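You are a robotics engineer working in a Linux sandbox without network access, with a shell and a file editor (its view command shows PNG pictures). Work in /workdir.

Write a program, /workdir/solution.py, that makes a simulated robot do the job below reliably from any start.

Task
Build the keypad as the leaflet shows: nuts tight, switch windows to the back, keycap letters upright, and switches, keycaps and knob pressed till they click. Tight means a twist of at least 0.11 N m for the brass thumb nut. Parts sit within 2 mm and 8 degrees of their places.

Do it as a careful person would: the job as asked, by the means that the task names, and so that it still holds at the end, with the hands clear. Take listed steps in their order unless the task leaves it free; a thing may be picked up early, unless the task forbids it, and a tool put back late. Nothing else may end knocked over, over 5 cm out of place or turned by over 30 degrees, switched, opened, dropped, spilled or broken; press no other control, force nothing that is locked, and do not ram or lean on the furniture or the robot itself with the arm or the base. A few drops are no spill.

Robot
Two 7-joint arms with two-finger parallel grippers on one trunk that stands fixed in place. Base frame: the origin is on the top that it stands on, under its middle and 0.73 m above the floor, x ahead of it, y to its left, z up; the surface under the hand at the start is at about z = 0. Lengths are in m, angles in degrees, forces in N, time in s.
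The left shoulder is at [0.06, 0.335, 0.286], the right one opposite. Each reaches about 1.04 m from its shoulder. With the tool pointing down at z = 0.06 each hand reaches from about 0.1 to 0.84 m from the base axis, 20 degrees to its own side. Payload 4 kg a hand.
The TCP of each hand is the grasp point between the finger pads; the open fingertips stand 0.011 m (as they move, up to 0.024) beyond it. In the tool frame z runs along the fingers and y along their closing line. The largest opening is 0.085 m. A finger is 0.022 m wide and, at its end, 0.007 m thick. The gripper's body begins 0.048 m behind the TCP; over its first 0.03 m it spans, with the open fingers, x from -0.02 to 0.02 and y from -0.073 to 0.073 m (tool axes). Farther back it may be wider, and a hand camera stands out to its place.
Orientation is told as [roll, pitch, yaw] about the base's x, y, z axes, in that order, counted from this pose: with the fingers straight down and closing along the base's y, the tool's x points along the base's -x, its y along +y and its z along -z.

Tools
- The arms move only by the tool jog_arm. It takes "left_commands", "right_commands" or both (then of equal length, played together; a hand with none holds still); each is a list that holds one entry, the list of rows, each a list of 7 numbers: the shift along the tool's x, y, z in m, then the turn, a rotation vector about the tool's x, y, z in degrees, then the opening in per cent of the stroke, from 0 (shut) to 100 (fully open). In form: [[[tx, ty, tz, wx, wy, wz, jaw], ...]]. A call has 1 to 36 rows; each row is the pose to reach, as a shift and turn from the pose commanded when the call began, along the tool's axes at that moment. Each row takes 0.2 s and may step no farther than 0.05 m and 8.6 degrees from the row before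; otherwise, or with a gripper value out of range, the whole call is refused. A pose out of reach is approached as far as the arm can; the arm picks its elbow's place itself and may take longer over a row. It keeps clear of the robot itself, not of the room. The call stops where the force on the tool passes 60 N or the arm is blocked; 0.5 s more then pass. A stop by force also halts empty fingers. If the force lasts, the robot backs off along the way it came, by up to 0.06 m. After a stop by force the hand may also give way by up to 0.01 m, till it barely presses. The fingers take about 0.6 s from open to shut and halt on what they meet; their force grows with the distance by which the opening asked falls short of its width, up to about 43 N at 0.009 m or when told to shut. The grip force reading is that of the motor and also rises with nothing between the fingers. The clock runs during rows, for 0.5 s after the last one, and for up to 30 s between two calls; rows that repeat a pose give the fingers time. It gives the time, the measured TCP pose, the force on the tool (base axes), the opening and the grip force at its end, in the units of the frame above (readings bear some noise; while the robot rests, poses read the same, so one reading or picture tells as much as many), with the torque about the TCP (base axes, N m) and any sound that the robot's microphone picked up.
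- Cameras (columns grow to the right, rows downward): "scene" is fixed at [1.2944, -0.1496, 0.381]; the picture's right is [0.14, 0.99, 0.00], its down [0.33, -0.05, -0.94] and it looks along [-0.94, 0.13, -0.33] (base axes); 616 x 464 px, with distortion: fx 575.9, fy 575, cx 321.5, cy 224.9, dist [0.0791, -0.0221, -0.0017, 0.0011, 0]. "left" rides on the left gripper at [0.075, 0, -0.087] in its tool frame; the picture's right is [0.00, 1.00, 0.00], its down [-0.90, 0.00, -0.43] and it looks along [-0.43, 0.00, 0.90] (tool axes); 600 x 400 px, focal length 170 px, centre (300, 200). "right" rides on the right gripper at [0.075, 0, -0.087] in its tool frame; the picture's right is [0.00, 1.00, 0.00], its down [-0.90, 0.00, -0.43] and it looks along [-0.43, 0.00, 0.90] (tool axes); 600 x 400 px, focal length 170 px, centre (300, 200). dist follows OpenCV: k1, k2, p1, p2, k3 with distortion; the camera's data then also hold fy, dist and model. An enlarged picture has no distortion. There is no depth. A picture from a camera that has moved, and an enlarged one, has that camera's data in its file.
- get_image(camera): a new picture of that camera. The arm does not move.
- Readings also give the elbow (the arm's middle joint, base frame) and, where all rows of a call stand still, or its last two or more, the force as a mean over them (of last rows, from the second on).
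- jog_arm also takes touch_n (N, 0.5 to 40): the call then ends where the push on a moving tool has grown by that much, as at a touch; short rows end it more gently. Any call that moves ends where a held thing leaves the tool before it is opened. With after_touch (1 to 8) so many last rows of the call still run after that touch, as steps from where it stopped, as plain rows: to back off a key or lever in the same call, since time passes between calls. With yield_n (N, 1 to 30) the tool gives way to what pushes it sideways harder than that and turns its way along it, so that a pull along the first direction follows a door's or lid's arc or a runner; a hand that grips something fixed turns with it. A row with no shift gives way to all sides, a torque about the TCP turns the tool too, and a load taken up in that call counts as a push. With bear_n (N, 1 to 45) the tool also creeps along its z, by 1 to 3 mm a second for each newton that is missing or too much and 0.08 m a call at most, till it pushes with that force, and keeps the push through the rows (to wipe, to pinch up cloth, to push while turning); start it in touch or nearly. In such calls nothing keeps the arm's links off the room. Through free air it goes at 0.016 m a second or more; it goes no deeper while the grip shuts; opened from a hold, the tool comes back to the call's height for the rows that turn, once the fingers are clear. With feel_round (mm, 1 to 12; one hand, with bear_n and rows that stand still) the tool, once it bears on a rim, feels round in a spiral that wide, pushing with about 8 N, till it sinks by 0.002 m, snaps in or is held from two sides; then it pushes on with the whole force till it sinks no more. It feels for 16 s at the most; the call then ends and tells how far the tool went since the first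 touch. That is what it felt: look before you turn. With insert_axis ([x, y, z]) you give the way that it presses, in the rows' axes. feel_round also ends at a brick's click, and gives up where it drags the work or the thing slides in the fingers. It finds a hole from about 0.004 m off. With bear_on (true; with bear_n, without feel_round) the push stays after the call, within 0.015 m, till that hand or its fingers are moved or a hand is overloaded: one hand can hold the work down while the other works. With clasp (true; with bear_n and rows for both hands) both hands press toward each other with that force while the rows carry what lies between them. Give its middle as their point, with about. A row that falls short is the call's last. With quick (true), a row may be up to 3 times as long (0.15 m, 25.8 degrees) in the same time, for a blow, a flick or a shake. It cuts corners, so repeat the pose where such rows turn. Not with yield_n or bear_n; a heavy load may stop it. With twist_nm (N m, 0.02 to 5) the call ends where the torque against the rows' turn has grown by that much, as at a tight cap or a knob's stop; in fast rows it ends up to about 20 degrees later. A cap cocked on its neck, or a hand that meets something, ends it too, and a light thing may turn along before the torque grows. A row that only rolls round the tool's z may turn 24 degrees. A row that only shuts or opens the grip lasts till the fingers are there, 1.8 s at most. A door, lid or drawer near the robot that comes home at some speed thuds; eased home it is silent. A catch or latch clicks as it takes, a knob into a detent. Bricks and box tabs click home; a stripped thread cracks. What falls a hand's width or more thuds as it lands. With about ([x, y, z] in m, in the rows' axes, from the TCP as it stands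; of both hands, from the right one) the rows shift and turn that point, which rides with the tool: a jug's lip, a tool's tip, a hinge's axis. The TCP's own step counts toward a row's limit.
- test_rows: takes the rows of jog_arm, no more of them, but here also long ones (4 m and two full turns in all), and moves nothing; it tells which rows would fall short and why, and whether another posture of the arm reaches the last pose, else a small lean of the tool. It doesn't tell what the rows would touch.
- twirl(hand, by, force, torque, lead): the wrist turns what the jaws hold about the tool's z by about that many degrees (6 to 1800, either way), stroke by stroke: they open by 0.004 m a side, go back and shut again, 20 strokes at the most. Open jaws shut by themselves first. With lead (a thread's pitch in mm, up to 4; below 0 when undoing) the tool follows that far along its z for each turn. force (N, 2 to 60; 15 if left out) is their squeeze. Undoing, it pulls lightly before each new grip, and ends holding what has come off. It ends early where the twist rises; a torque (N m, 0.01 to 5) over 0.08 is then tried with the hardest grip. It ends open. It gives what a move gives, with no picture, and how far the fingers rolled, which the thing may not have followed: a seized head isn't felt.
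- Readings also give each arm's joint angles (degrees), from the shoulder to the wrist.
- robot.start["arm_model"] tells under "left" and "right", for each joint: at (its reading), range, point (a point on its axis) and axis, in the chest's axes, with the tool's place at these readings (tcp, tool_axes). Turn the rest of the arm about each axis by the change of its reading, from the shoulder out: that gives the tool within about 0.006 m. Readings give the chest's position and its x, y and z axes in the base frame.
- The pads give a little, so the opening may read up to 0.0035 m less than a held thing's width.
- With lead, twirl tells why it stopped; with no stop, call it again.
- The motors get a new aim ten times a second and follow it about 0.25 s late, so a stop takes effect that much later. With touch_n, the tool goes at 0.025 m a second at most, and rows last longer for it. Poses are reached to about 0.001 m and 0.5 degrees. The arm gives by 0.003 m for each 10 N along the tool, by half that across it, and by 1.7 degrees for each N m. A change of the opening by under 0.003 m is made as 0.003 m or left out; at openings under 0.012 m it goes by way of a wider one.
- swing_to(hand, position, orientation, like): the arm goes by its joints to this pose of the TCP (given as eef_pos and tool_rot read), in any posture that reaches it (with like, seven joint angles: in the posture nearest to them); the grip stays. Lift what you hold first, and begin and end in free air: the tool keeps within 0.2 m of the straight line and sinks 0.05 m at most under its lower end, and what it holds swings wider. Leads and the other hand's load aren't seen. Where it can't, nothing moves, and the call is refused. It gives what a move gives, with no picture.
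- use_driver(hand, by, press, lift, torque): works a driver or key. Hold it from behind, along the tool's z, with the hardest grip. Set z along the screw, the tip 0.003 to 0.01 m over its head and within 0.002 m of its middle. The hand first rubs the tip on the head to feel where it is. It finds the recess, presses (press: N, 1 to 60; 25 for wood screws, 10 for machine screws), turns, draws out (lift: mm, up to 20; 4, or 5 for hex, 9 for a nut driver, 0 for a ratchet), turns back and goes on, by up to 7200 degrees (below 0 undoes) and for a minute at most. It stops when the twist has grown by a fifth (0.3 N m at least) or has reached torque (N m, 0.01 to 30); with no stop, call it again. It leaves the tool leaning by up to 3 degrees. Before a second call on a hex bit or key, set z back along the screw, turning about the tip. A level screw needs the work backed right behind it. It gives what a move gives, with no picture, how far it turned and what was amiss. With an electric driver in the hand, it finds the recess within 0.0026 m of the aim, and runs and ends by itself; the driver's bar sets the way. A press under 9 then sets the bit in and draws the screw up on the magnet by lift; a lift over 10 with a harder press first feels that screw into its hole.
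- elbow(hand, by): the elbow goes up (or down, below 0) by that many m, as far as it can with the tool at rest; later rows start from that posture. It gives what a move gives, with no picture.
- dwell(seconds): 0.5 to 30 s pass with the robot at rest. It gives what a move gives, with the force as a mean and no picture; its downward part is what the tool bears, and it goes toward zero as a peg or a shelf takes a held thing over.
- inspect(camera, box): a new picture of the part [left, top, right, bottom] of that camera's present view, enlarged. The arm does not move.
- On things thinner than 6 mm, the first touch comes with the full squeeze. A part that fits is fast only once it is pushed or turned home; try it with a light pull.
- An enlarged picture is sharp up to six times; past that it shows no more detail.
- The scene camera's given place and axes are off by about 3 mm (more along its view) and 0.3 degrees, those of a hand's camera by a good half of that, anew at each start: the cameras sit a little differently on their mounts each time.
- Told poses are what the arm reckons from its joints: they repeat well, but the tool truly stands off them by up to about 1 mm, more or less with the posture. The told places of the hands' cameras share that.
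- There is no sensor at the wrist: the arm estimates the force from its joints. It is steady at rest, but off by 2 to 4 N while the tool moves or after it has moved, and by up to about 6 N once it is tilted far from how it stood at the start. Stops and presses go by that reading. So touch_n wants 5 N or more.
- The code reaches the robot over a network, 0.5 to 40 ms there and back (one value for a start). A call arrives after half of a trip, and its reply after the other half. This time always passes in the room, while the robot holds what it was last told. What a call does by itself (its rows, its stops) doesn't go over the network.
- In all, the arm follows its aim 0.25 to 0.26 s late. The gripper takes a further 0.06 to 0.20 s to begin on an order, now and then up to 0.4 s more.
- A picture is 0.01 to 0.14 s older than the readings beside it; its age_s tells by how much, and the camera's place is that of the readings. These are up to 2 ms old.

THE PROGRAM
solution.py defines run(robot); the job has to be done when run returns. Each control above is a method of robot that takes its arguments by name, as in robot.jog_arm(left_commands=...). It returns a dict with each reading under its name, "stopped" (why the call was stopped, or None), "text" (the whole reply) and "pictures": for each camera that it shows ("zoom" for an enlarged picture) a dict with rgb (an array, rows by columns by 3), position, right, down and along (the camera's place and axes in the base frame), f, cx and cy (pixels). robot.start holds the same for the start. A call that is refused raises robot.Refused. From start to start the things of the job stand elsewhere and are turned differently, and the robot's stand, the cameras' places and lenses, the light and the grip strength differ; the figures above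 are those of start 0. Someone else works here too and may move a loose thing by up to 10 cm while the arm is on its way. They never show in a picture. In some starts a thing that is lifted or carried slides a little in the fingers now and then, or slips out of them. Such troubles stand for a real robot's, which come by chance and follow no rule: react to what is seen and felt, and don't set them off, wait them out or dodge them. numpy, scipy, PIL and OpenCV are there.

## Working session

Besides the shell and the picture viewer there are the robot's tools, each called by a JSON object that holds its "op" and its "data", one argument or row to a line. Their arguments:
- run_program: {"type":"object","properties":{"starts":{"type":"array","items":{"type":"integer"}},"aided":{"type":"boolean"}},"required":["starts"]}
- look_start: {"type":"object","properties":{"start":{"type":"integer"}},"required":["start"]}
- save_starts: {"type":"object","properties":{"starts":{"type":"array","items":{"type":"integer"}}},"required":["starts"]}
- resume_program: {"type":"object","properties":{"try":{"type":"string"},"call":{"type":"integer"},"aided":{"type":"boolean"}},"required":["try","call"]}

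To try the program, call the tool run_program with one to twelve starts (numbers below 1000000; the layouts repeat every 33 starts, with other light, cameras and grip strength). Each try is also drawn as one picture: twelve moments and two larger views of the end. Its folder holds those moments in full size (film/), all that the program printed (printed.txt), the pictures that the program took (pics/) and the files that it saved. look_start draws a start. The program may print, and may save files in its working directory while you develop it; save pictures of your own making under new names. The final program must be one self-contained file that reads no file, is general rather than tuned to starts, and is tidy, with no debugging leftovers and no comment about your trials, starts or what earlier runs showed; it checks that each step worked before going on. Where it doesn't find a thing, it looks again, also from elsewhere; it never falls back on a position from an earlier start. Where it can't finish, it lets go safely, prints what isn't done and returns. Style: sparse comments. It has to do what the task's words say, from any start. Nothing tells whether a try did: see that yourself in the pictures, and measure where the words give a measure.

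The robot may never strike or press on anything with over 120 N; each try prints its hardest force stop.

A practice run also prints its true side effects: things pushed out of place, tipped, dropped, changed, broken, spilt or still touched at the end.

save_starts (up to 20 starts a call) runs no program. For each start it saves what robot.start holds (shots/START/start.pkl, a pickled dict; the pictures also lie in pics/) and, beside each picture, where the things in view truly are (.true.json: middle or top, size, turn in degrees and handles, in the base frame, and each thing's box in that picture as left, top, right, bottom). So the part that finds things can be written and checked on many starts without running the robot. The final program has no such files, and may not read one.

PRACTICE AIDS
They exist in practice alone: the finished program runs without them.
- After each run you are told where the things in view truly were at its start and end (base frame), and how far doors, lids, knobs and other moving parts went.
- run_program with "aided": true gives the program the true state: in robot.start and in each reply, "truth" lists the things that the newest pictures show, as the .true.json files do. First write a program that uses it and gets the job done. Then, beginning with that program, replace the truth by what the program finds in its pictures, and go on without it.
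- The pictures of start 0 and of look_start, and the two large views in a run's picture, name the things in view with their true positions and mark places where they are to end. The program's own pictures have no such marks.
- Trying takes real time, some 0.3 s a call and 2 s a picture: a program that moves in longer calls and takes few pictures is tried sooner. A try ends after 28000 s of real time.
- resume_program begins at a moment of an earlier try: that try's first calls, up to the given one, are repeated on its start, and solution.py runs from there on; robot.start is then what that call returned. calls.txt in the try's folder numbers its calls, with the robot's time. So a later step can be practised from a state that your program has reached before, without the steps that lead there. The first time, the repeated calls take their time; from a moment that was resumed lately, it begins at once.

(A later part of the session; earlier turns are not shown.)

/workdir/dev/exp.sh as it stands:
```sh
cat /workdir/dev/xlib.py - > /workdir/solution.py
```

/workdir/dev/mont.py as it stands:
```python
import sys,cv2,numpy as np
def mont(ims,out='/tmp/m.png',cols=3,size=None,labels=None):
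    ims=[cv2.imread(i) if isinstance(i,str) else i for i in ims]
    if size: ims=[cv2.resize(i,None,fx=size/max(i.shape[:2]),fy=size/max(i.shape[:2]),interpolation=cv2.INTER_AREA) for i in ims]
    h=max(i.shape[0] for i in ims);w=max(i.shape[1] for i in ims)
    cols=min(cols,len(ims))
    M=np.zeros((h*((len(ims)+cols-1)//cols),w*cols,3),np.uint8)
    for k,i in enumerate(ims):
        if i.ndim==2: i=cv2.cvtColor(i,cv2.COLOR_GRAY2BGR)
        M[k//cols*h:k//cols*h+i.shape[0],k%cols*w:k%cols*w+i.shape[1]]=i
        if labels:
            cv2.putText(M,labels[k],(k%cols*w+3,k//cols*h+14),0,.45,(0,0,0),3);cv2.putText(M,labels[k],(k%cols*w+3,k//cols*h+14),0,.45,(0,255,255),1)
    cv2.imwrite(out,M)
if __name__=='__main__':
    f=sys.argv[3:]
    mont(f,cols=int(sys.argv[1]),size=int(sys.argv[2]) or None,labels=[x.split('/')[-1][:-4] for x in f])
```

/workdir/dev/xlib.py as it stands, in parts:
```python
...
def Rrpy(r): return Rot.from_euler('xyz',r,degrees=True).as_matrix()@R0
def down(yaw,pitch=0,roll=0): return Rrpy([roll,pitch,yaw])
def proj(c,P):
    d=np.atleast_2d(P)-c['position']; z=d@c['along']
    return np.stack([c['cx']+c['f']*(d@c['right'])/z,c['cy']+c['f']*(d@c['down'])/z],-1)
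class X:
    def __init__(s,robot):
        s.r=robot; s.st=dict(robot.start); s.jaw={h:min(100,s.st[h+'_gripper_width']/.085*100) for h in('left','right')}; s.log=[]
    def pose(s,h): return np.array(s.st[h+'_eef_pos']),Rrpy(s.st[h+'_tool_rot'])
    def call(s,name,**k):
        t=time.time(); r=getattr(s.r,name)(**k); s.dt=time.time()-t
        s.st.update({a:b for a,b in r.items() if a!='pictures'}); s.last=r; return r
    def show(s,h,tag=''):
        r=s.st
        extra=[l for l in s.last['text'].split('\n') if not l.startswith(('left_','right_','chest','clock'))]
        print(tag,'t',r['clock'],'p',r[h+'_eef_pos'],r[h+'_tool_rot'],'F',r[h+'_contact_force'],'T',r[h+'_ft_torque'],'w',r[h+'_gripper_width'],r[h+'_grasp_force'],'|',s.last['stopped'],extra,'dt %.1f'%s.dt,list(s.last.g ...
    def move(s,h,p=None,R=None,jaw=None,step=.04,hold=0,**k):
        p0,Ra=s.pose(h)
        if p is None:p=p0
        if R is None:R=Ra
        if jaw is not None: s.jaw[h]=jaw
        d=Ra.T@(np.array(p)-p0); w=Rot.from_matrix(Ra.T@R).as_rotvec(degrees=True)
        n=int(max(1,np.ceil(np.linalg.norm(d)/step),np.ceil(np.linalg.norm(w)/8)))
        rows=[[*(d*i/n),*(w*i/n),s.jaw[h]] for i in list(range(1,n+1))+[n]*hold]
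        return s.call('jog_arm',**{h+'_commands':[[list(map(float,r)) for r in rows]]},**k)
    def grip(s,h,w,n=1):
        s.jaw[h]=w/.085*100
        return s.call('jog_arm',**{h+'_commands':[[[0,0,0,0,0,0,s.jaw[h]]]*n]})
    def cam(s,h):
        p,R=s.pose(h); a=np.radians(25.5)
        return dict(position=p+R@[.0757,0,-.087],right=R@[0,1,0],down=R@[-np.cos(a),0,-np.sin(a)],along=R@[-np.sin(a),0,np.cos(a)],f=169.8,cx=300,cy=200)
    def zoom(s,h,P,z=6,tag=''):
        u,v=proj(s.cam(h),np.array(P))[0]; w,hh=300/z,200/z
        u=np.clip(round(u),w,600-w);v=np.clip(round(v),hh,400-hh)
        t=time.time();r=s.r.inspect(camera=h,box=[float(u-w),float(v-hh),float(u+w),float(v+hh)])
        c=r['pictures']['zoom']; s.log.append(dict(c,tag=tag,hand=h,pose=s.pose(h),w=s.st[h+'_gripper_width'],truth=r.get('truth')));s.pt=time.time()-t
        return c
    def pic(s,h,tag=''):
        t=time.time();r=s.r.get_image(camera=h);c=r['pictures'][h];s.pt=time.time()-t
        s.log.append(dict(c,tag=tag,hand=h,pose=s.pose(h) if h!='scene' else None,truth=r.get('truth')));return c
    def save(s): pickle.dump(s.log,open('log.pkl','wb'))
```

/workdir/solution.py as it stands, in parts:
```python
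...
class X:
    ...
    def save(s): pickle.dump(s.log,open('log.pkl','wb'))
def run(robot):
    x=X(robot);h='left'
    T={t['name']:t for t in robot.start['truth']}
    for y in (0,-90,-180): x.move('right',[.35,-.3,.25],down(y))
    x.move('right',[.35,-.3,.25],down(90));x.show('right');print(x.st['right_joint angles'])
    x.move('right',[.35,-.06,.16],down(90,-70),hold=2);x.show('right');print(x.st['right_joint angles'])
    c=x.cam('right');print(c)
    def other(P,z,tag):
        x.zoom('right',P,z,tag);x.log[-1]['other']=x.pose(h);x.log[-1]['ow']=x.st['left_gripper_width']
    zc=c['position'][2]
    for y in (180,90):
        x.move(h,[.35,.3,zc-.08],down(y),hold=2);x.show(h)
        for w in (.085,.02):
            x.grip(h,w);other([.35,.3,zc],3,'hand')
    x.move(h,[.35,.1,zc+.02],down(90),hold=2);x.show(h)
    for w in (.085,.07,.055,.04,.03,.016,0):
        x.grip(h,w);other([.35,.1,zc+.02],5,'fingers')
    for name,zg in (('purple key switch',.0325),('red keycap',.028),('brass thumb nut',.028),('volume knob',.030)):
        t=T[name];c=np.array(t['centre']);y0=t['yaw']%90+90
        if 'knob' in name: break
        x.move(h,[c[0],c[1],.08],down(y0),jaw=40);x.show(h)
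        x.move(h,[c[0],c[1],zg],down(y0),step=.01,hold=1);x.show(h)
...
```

View /tmp/m.png

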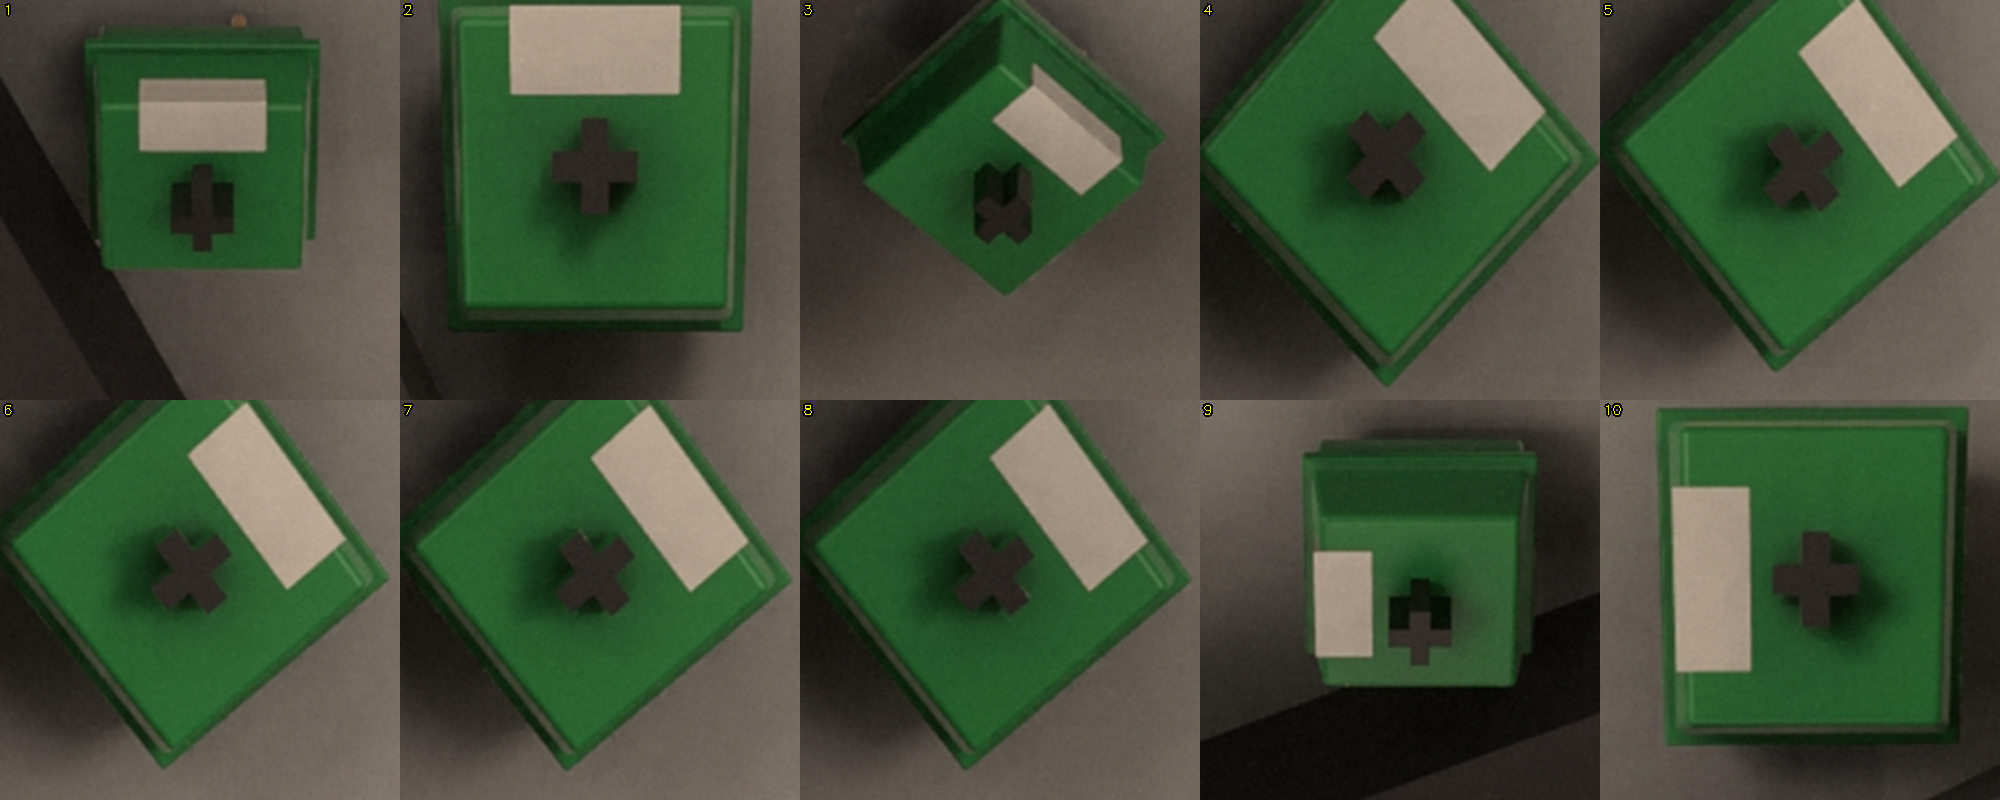

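View /tmp/n.png

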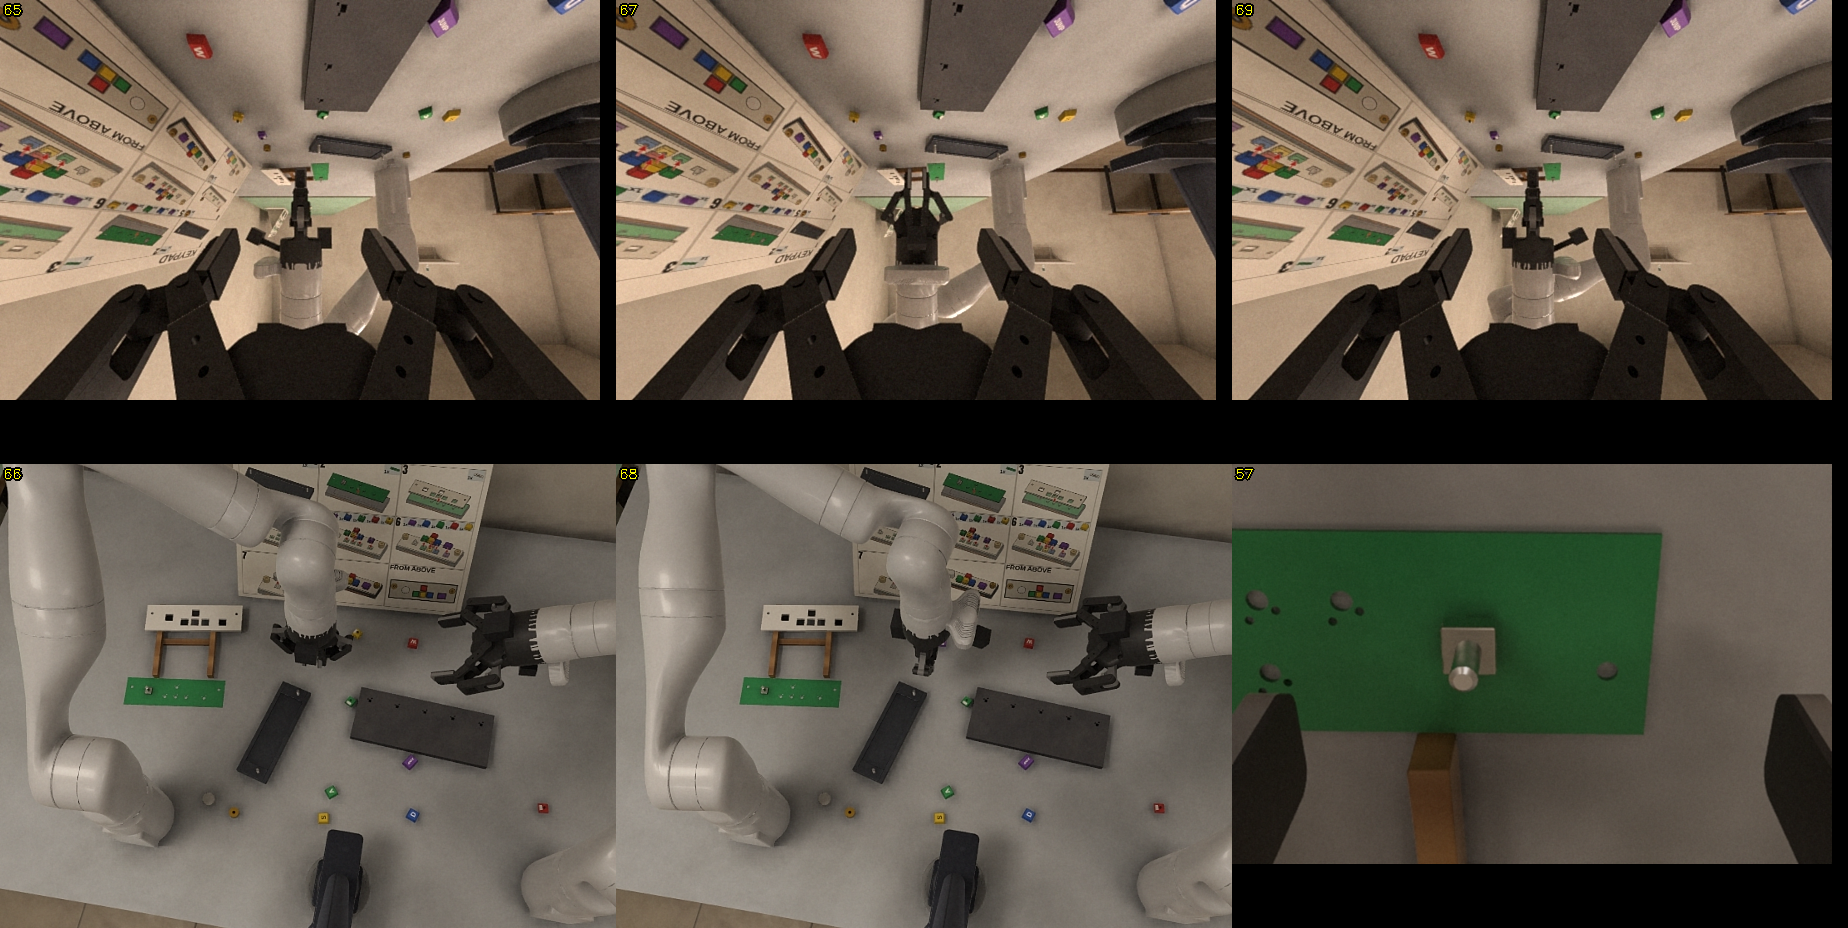

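```bash
cd /workdir && python3 - <<'E'
s=open('dev/xlib.py').read()
s=s.replace("s.log=[]\n","s.log=[];s.mv=[];s.cmd={h:s.pose(h) for h in('left','right')}\n",1)
a=s.index("    def move(");b=s.index("    def grip(")
s=s[:a]+'''    def move(s,h,p=None,R=None,jaw=None,step=.04,hold=0,**k):
        p0,Ra=s.cmd[h]
        if p is None:p=p0
        if R is None:R=Ra
        p=np.array(p,float)
        if jaw is not None: s.jaw[h]=jaw
        sg=1 if h=='left' else -1
        def split(p,R):
            ax=np.cross([0,0,-1],R[:,2]);n=np.linalg.norm(ax);t=ax/max(n,1e-9)*np.arctan2(n,-R[2,2])
            M=Rot.from_rotvec(-t).as_matrix()@R;az=np.arctan2(p[1]-sg*.33,p[0]-.06)
            return t,az+(np.arctan2(M[1,0],M[0,0])-az+np.pi)%(2*np.pi)-np.pi,az
        ta,ya,az=split(p0,Ra);tb,yb,_=split(p,R)
        q0=s.st[h+'_joint angles'];g=az-sg*np.radians(q0[6]);ya=g+(ya-g+np.pi)%(2*np.pi)-np.pi
        n=int(max(1,np.ceil(np.linalg.norm(p-p0)/step),np.ceil(np.degrees(np.linalg.norm(tb-ta)+abs(yb-ya))/8)))
        P=[(p0+(p-p0)*u,Rot.from_rotvec(ta+(tb-ta)*u).as_matrix()@down(np.degrees(ya+(yb-ya)*u)+180)) for u in [i/n for i in range(1,n+1)]+[1]*hold]
        while P:
            p0,Ra=s.cmd[h];Q,P=P[:36],P[36:];q0=s.st[h+'_joint angles']
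            rows=[[*(Ra.T@(a-p0)),*Rot.from_matrix(Ra.T@b).as_rotvec(degrees=True),s.jaw[h]] for a,b in Q]
            r=s.call('jog_arm',**{h+'_commands':[[list(map(float,r)) for r in rows]]},**k)
            s.cmd[h]=Q[-1];s.mv.append(dict(h=h,q0=q0,path=Q,q1=s.st[h+'_joint angles'],got=s.pose(h),text=r['text']))
            if r['stopped'] or 'out of reach' in r['text'] or k.get('bear_n'):
                s.cmd[h]=s.pose(h)
                if 'out of reach' in r['text']: s.show(h,'SHORT')
                break
        return r
'''+s[b:]
s=s.replace("pickle.dump(s.log,open('log.pkl','wb'))","pickle.dump(s.log,open('log.pkl','wb'));pickle.dump(s.mv,open('mv.pkl','wb'))")
s=s.replace("('left_','right_','chest','clock')","('left_','right_','chest','clock','left joints allow','right joints allow')")
open('dev/xlib.py','w').write(s)
t=open('runs/006_start6/solution.py').read();t=t[t.index('def run('):].replace(";x.show(h)\n","\n").replace("    for y in (0,-90,-180): x.move('right',[.35,-.3,.25],down(y))\n","").replace(";print(c)","")
t=t.replace("x.move(h,[.35,.3,zc-.08]","x.move(h,[.38,.26,zc-.05]").replace("other([.35,.3,zc],3","other([.38,.26,zc+.04],3")
open('solution.py','w').write(s+t)
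E
```

```text
(no output)
```

{"op": "run_program", "data": {
  "starts": [6],
  "aided": true
}}

```text
start 6: the program ran to its end; ended at 132 s after 92 calls; force stops 0; side effects: none; picture: runs/007_start6/film.png
truly, at the start (base frame, m): keypad base middle [0.24, 0.149, 0.016], turned 165.0 degrees; keypad circuit board middle [0.284, 0.342, 0.01], turned -82.0 degrees; switch plate middle [0.428, 0.339, 0.019], turned -81.0 degrees; brass thumb nut middle [0.089, 0.187, 0.006], turned 84.0 degrees; brass thumb nut middle [0.428, 0.148, 0.006], turned -151.0 degrees; yellow key switch middle [0.452, 0.036, 0.009], turned -29.0 degrees; red key switch middle [0.184, -0.312, 0.009], turned 8.0 degrees; green key switch middle [0.316, 0.028, 0.009], turned 62.0 degrees; blue key switch middle [0.442, -0.219, 0.009], turned -8.0 degrees; purple key switch middle [0.425, 0.09, 0.009], turned 95.0 degrees; yellow keycap middle [0.106, 0.04, 0.005], turned -169.0 degrees; red keycap middle [0.453, -0.068, 0.005], turned 86.0 degrees; green keycap middle [0.151, 0.034, 0.005], turned 40.0 degrees; blue keycap middle [0.137, -0.105, 0.005], turned -20.0 degrees; purple keycap middle [0.226, -0.09, 0.005], turned 145.0 degrees; volume knob middle [0.103, 0.233, 0.008], turned 82.0 degrees
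truly, at the end (base frame, m): keypad base middle [0.24, 0.149, 0.016], turned 165.0 degrees; keypad circuit board middle [0.284, 0.342, 0.01], turned -82.0 degrees; switch plate middle [0.428, 0.339, 0.019], turned -81.0 degrees; brass thumb nut middle [0.089, 0.187, 0.006], turned 84.0 degrees; brass thumb nut middle [0.428, 0.149, 0.006], turned -151.0 degrees; yellow key switch middle [0.452, 0.036, 0.009], turned -29.0 degrees; red key switch middle [0.184, -0.312, 0.009], turned 8.0 degrees; green key switch middle [0.316, 0.028, 0.009], turned 62.0 degrees; blue key switch middle [0.442, -0.219, 0.009], turned -8.0 degrees; purple key switch middle [0.322, 0.065, 0.008], turned -129.0 degrees; yellow keycap middle [0.106, 0.04, 0.005], turned -169.0 degrees; red keycap middle [0.453, -0.07, 0.005], turned 86.0 degrees; green keycap middle [0.151, 0.034, 0.005], turned 40.0 degrees; blue keycap middle [0.137, -0.105, 0.005], turned -20.0 degrees; purple keycap middle [0.226, -0.09, 0.005], turned 145.0 degrees; volume knob middle [0.103, 0.233, 0.008], turned 82.0 degrees
 t 7.3 p [0.35, -0.3001, 0.2501] [0.0, -0.1, 90.1] F [0.9, -1.8, -0.8] T [0.21, 0.02, 0.06] w 0.0853 0.1 | None [] dt 3.3 []
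[24.7, 1.4, 19.8, 116.5, -0.6, 62.2, -94.5]
 t 10.1 p [0.3503, -0.06, 0.1599] [0.3, -69.9, 89.4] F [1.7, -0.3, 2.1] T [-0.43, -0.01, 0.13] w 0.0853 0.1 | None [] dt 1.4 []
[-21.3, 48.8, -23.0, 135.8, -85.3, 52.6, 0.7]
grip t 38.0 p [0.4253, 0.09, 0.0324] [0.0, 0.1, 94.9] F [-1.2, -0.3, 0.3] T [-0.01, -0.14, 0.05] w 0.0 25.0 | None [] dt 0.7 []
grip t 65.4 p [0.4528, -0.0682, 0.0284] [0.0, -0.1, 176.0] F [-0.1, -0.2, -0.1] T [0.04, 0.04, -0.11] w 0.0164 31.0 | None [] dt 0.7 []
grip t 89.9 p [0.4298, 0.1464, 0.0241] [0.1, 0.2, 119.0] F [1.2, 0.7, 3.3] T [-0.04, -0.04, -0.08] w 0.016 30.6 | None ['stops so far: 1'] dt 0.9 []
 t 120.6 p [0.2967, 0.005, 0.1107] [-0.9, 2.5, -179.6] F [0.2, -0.9, -0.4] T [0.14, -0.05, 0.07] w 0.0853 0.0 | None ['stops so far: 1'] dt 1.1 []
 t 123.9 p [0.2979, -0.0954, 0.1098] [-2.6, -0.7, 90.7] F [1.2, -0.2, -0.4] T [0.04, 0.22, 0.08] w 0.0853 0.1 | None ['stops so far: 1'] dt 1.4 []
 t 129.5 p [0.298, -0.0452, 0.1104] [2.5, 1.0, -89.3] F [0.9, -0.1, 2.1] T [0.05, -0.06, 0.04] w 0.0853 0.1 | None ['stops so far: 1'] dt 2.3 []
 t 131.8 p [0.1454, 0.1525, 0.106] [2.5, 1.0, -89.4] F [-0.4, -0.1, 0.3] T [-0.05, -0.15, 0.07] w 0.0853 0.0 | None ['stops so far: 1'] dt 1.0 []
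[57.7, 42.8, -38.6, 94.7, 34.9, 53.8, -19.3]
```

```bash
cd /workdir && d=$(ls -d runs/* | tail -1); cp $d/log.pkl dev/geo3.pkl; cp $d/mv.pkl dev/mv3.pkl; grep -E "SHORT|grip" $d/printed.txt | cut -c1-400; python3 - <<E
import sys;sys.path.insert(0,'dev')
from mont import *
import pickle
from scipy.spatial.transform import Rotation as Rot
L=pickle.load(open('$d/log.pkl','rb'))
I=[1,2,3,4,9,10]+list(range(len(L)-4,len(L)-1))
mont([L[i]['rgb'][...,::-1] for i in I],out='/tmp/n.png',cols=3,labels=list(map(str,I)))
I=range(11,32)
mont([L[i]['rgb'][70:330,170:430,::-1] for i in I],cols=7,labels=list(map(str,I)))
for m in pickle.load(open('$d/mv.pkl','rb'))[:24]:
    print(m['h'],len(m['path']),np.round((m['got'][0]-m['path'][-1][0])*1000,1),np.round(Rot.from_matrix(m['got'][1]@m['path'][-1][1].T).as_rotvec(degrees=True),1),m['q1'])
E
```

```text
grip t 38.0 p [0.4253, 0.09, 0.0324] [0.0, 0.1, 94.9] F [-1.2, -0.3, 0.3] T [-0.01, -0.14, 0.05] w 0.0 25.0 | None [] dt 0.7 []
grip t 65.4 p [0.4528, -0.0682, 0.0284] [0.0, -0.1, 176.0] F [-0.1, -0.2, -0.1] T [0.04, 0.04, -0.11] w 0.0164 31.0 | None [] dt 0.7 []
grip t 89.9 p [0.4298, 0.1464, 0.0241] [0.1, 0.2, 119.0] F [1.2, 0.7, 3.3] T [-0.04, -0.04, -0.08] w 0.016 30.6 | None ['stops so far: 1'] dt 0.9 []
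right 34 [ 0.  -0.1  0.1] [0.1 0.  0.1] [24.7, 1.4, 19.8, 116.5, -0.6, 62.2, -94.5]
right 11 [ 0.3  0.  -0.1] [-0.1  0.1 -0.3] [-21.3, 48.8, -23.0, 135.8, -85.3, 52.6, 0.7]
left 25 [-0.1  0.1 -0.4] [ 0.2 -0.1 -0.2] [7.4, 27.3, -6.5, 127.1, 7.3, 26.0, -19.5]
left 14 [ 0.1  0.  -0.4] [ 0.1 -0.2 -0.2] [-11.0, 31.0, -31.1, 126.5, 32.4, 30.1, 45.1]
left 7 [-0.4 -0.5  0.2] [ 0.1 -0.2 -0.2] [10.8, 26.6, -37.4, 114.2, 22.3, 46.3, 29.2]
left 3 [ 0.  -0.5 -0.4] [-0.1  0.1 -0.1] [12.9, 38.8, -30.3, 105.4, 27.3, 43.3, 27.1]
left 6 [ 0.3 -0.1  0. ] [-0.1 -0.  -0.1] [15.5, 43.5, -26.4, 107.3, 30.9, 36.3, 24.1]
left 2 [0.2 0.2 0.5] [-0.2 -0.2 -0.1] [11.2, 36.8, -32.7, 104.6, 26.6, 46.2, 27.7]
left 13 [ 0.2 -0.4  0.3] [-0.1 -0.2 -0. ] [34.3, 24.3, -11.6, 109.9, 6.7, 46.2, -49.5]
left 14 [-0.5 -0.1 -0.5] [ 0.  -0.2  0.1] [17.2, 28.6, -36.0, 109.3, 22.1, 48.9, 25.4]
left 21 [ 0.5 -0.1  0.4] [ 0.2  0.1 -0.2] [-37.3, 61.9, -73.1, 133.4, -30.3, 1.3, 19.8]
left 19 [0.7 0.1 0.3] [-0.   0.2  0.1] [16.4, 37.4, -24.7, 105.4, 22.1, 42.1, 31.7]
left 11 [-0.4 -0.2 -0.7] [-0.   0.2  0.2] [18.8, 42.5, -21.3, 107.4, 25.1, 34.9, 28.9]
left 2 [-0.2  0.5  0.6] [-0.   0.1  0.2] [16.4, 37.2, -24.6, 105.7, 22.0, 41.9, 31.5]
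left 11 [ 0.5 11.6 -2.5] [-2.1 -0.2 -1.3] [41.9, 45.1, -2.8, 83.7, 0.8, 49.6, -39.1]
left 7 [ 0.  -0.2  0.5] [0.  0.1 0. ] [44.5, 51.2, -1.3, 81.2, 1.3, 47.7, -42.2]
left 2 [-12.5  18.1 -49.2] [5.2 2.8 1. ] [45.7, 50.2, 0.0, 78.5, 1.9, 57.0, -43.8]
left 7 [ 1.2 -1.  -4.7] [-0.5  0.3 -0.1] [41.4, 24.3, -1.3, 110.3, 0.0, 45.2, -42.5]
left 14 [ 1.2 -1.1 -4.4] [-0.2  0.2 -0.2] [24.3, 26.9, -25.0, 109.4, 14.7, 46.9, 33.1]
left 21 [ 0.7 -0.6 -3.5] [-0.4  0.1 -0.1] [-37.3, 63.7, -73.0, 133.7, -48.8, 0.2, 39.4]
left 8 [2.3 1.  6.9] [-2.   0.6 -1.2] [48.6, 45.5, 8.3, 80.6, -9.6, 53.6, -31.9]
left 12 [ 0.4 -2.5  0.2] [-0.2  0.3 -0.2] [50.0, 51.4, 8.6, 81.0, -9.5, 48.4, -34.0]
left 2 [ 0.9 -1.4 -4.2] [-0.5  0.5 -0.3] [49.8, 47.2, 8.9, 79.5, -8.9, 54.1, -34.1]
left 8 [ 0.3 -1.5 -5.3] [-0.4 -0.  -0.2] [20.1, 33.2, -8.3, 111.4, 7.2, 35.7, 28.3]
```

View /tmp/m.png

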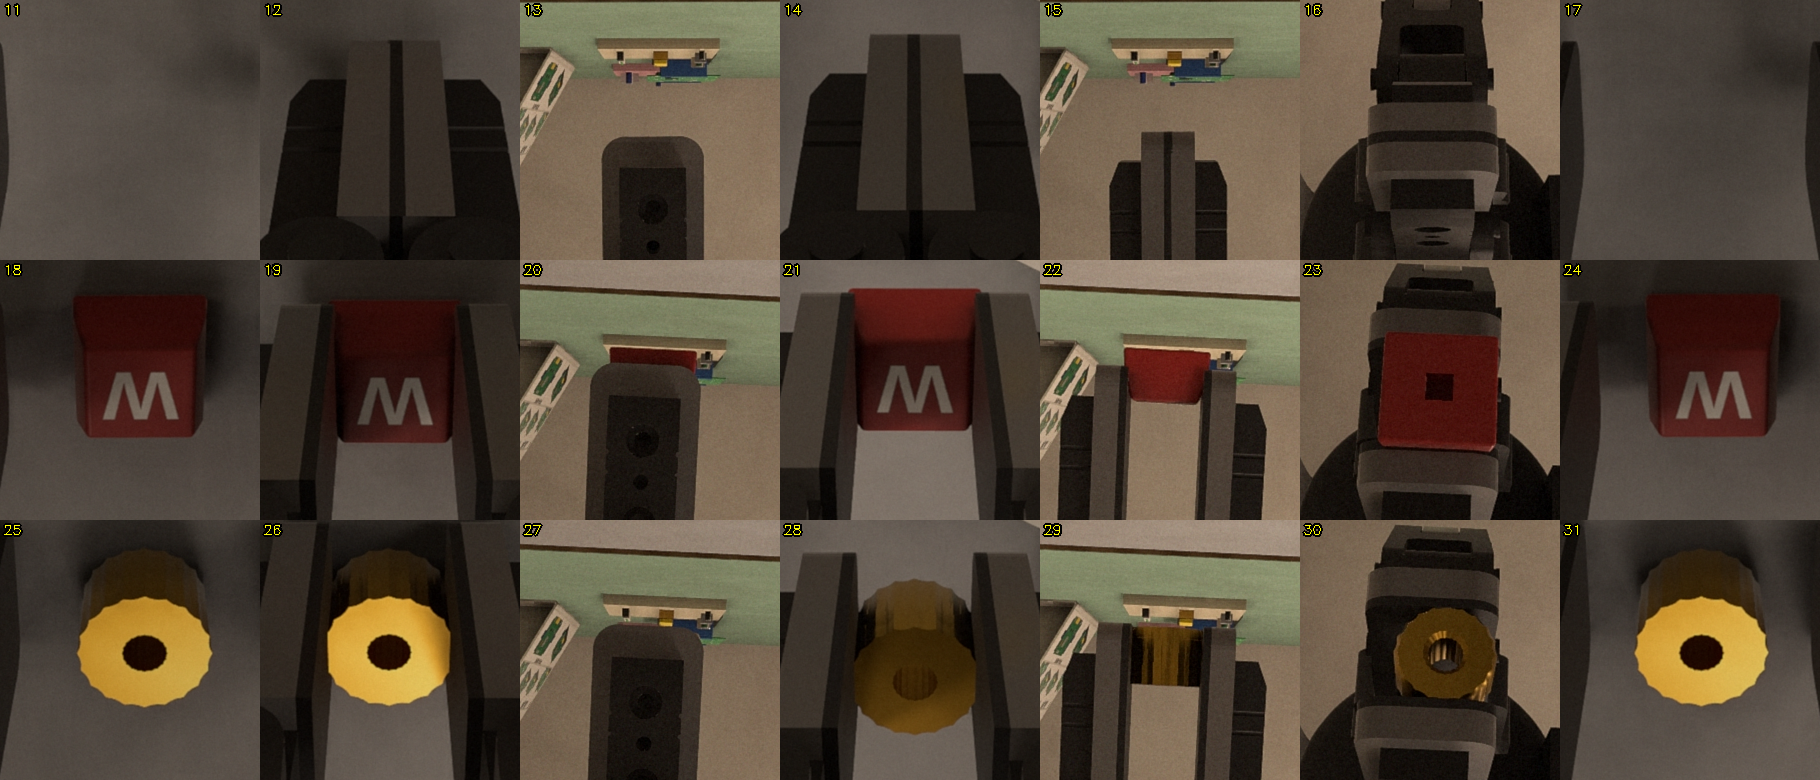

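View /tmp/n.png

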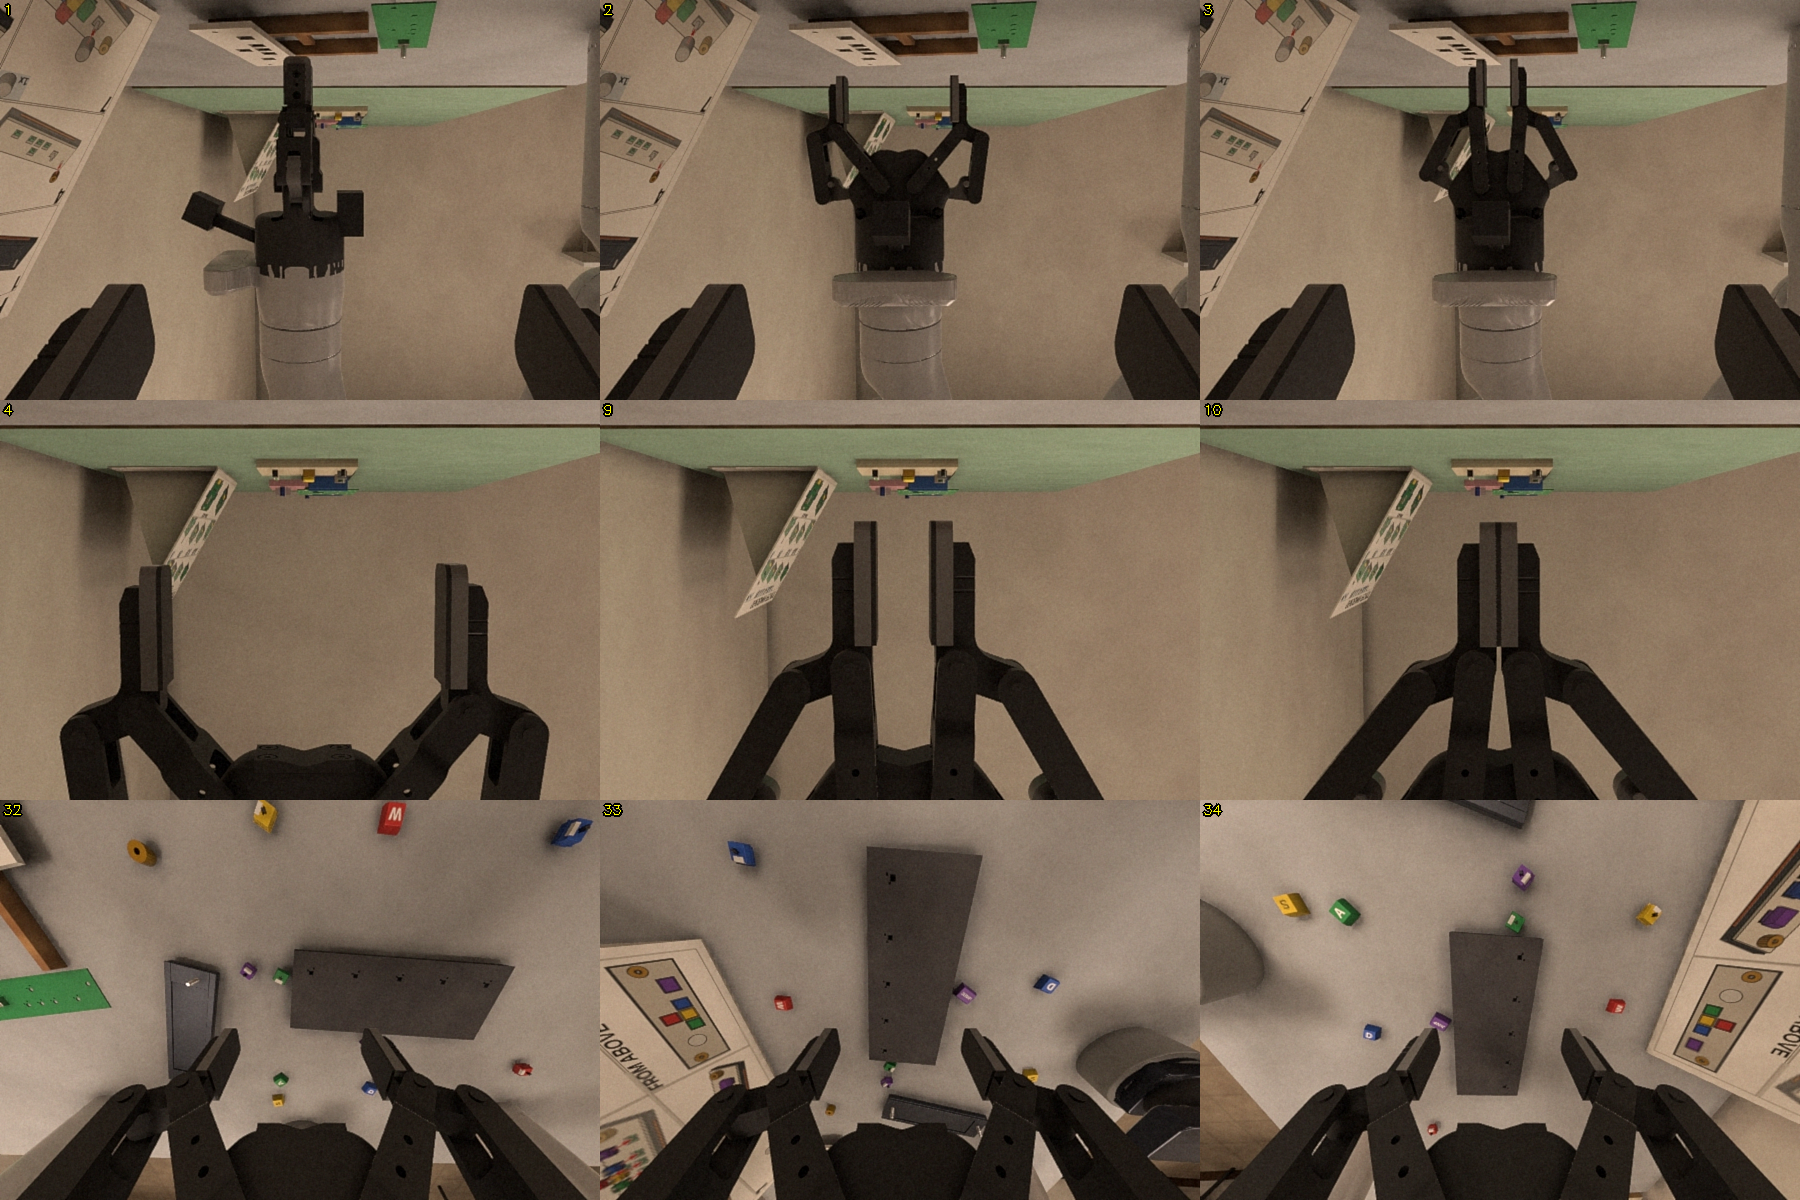

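```bash
cd /workdir && python3 - <<E
import pickle
M=pickle.load(open('dev/mv3.pkl','rb'))
for i in (14,16): print([l for l in M[i]['text'].split('\n') if not l.startswith(('right','chest'))])
E
```

```text
['clock: 62.0', 'left_eef_pos: [0.4535, -0.0564, 0.0775]', 'left_tool_rot: [2.1, 0.4, 174.7]', 'left_contact_force: [-3.9, 22.8, 1.8]', 'left_ft_torque: [-2.15, -0.24, -1.33]', 'left_gripper_width: 0.034', 'left_grasp_force: 0.0', 'left_joint angles: [41.9, 45.1, -2.8, 83.7, 0.8, 49.6, -39.1]', 'left_elbow: [0.285, 0.1352, 0.5832]', "left joints allow a turn about the tool's z of: [260.0, -170.0]"]
['clock: 66.8', 'left_eef_pos: [0.4405, -0.0499, 0.0508]', 'left_tool_rot: [-5.0, -3.1, 177.1]', 'left_contact_force: [2.9, 0.0, -11.9]', 'left_ft_torque: [0.08, -0.14, 0.06]', 'left_gripper_width: 0.0164', 'left_grasp_force: 30.6', 'left_joint angles: [45.7, 50.2, 0.0, 78.5, 1.9, 57.0, -43.8]', 'left_elbow: [0.2901, 0.1021, 0.5548]', "left joints allow a turn about the tool's z of: [260.0, -170.0]", 'stops so far: 1', 'stopped in row 2 (left hand): the arm was blocked (hand on the other arm); the commanded pose is now the measured one']
```

```bash
cd /workdir && python3 - <<E
import pickle,sys,numpy as np
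sys.path.insert(0,'dev')
from xlib import *
np.set_printoptions(precision=2,suppress=True,linewidth=200)
A=[]
for i in range(33):
  s=pickle.load(open(f'shots/{i}/start.pkl','rb'))
  for h in ('left','right'):
    c=s['pictures'][h];R=Rrpy(s[h+'_tool_rot']);p=np.array(s[h+'_eef_pos'])
    C=R.T@np.stack([c['right'],c['down'],c['along']],1);a=np.radians(25.5)
    N=np.array([[0,1,0],[-np.cos(a),0,-np.sin(a)],[-np.sin(a),0,np.cos(a)]]).T
    A.append([*(R.T@(c['position']-p)*1000),*Rot.from_matrix(C@N.T).as_rotvec(degrees=True),c['f']])
A=np.array(A);print(A[:8],A.mean(0),A.std(0))
# rectified top views
from mont import mont
L=pickle.load(open('dev/geo2.pkl','rb'))
T={t['name']:t for c in L for t in (c['truth'] or [])}
for k,t in T.items():
    if 'key' not in k or 'leaflet' in k: print(t)
def rect(c,name,z,S=9):
    t=T[name];xs=np.arange(-100*S,100*S)/S/1000;ys=-np.arange(-32*S,32*S)/S/1000
    X,Y=np.meshgrid(xs,ys);P=Rot.from_euler('z',t['yaw'],degrees=True).apply(np.stack([X,Y,0*X],-1).reshape(-1,3))+[*t['centre'][:2],z]
    uv=proj(c,P).reshape(*X.shape,2).astype('f4')-.5
    im=cv2.remap(c['rgb'][...,::-1],uv[...,0],uv[...,1],cv2.INTER_CUBIC)
    im=cv2.convertScaleAbs(im,alpha=1.5)
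    for x in range(-90,100,10):
        for y in range(-30,31,10): cv2.drawMarker(im,((x+100)*S,(32-y)*S),(0,255,255) if x or y else (0,0,255),markerSize=5)
    return im
mont([rect(L[13],'keypad base',.014),rect(L[36],'switch plate',.021),rect(L[53],'keypad circuit board',.0016)],cols=1)
E
```

```text
[[ 75.7   -0.64 -87.3    0.04   0.01   0.04 169.8 ]
 [ 76.6    0.17 -86.9    0.1   -0.06   0.06 169.8 ]
 [ 75.5   -0.4  -87.2   -0.01   0.    -0.1  169.8 ]
 [ 76.6    0.1  -87.    -0.05   0.03  -0.08 169.8 ]
 [ 75.2   -0.4  -87.1    0.06   0.01   0.09 169.8 ]
 [ 76.5    0.1  -86.8    0.01   0.04   0.11 169.8 ]
 [ 75.6   -0.37 -86.96   0.02   0.05   0.06 169.8 ]
 [ 76.45  -0.27 -87.03   0.02   0.05  -0.03 169.8 ]] [ 76.03  -0.22 -87.13  -0.     0.02   0.   169.8 ] [0.55 0.34 0.2  0.06 0.06 0.06 0.  ]
{'name': 'switch plate', 'centre': [0.428, 0.339, 0.019], 'size': [0.176, 0.052, 0.005], 'yaw': -81.0, 'tilt': 0, 'foot_top_z': [0.016, 0.021]}
{'name': 'brass thumb nut', 'centre': [0.428, 0.148, 0.006], 'size': [0.016, 0.015, 0.012], 'yaw': -151.0, 'tilt': 0, 'foot_top_z': [0.0, 0.012]}
{'name': 'volume knob', 'centre': [0.103, 0.233, 0.008], 'size': [0.021, 0.021, 0.016], 'yaw': 82.0, 'tilt': 0, 'foot_top_z': [0.0, 0.016]}
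{'name': 'black parts block', 'centre': [0.291, -0.102, 0.007], 'size': [0.236, 0.095, 0.014], 'yaw': -93.0, 'tilt': 0, 'foot_top_z': [0.0, 0.014]}
```

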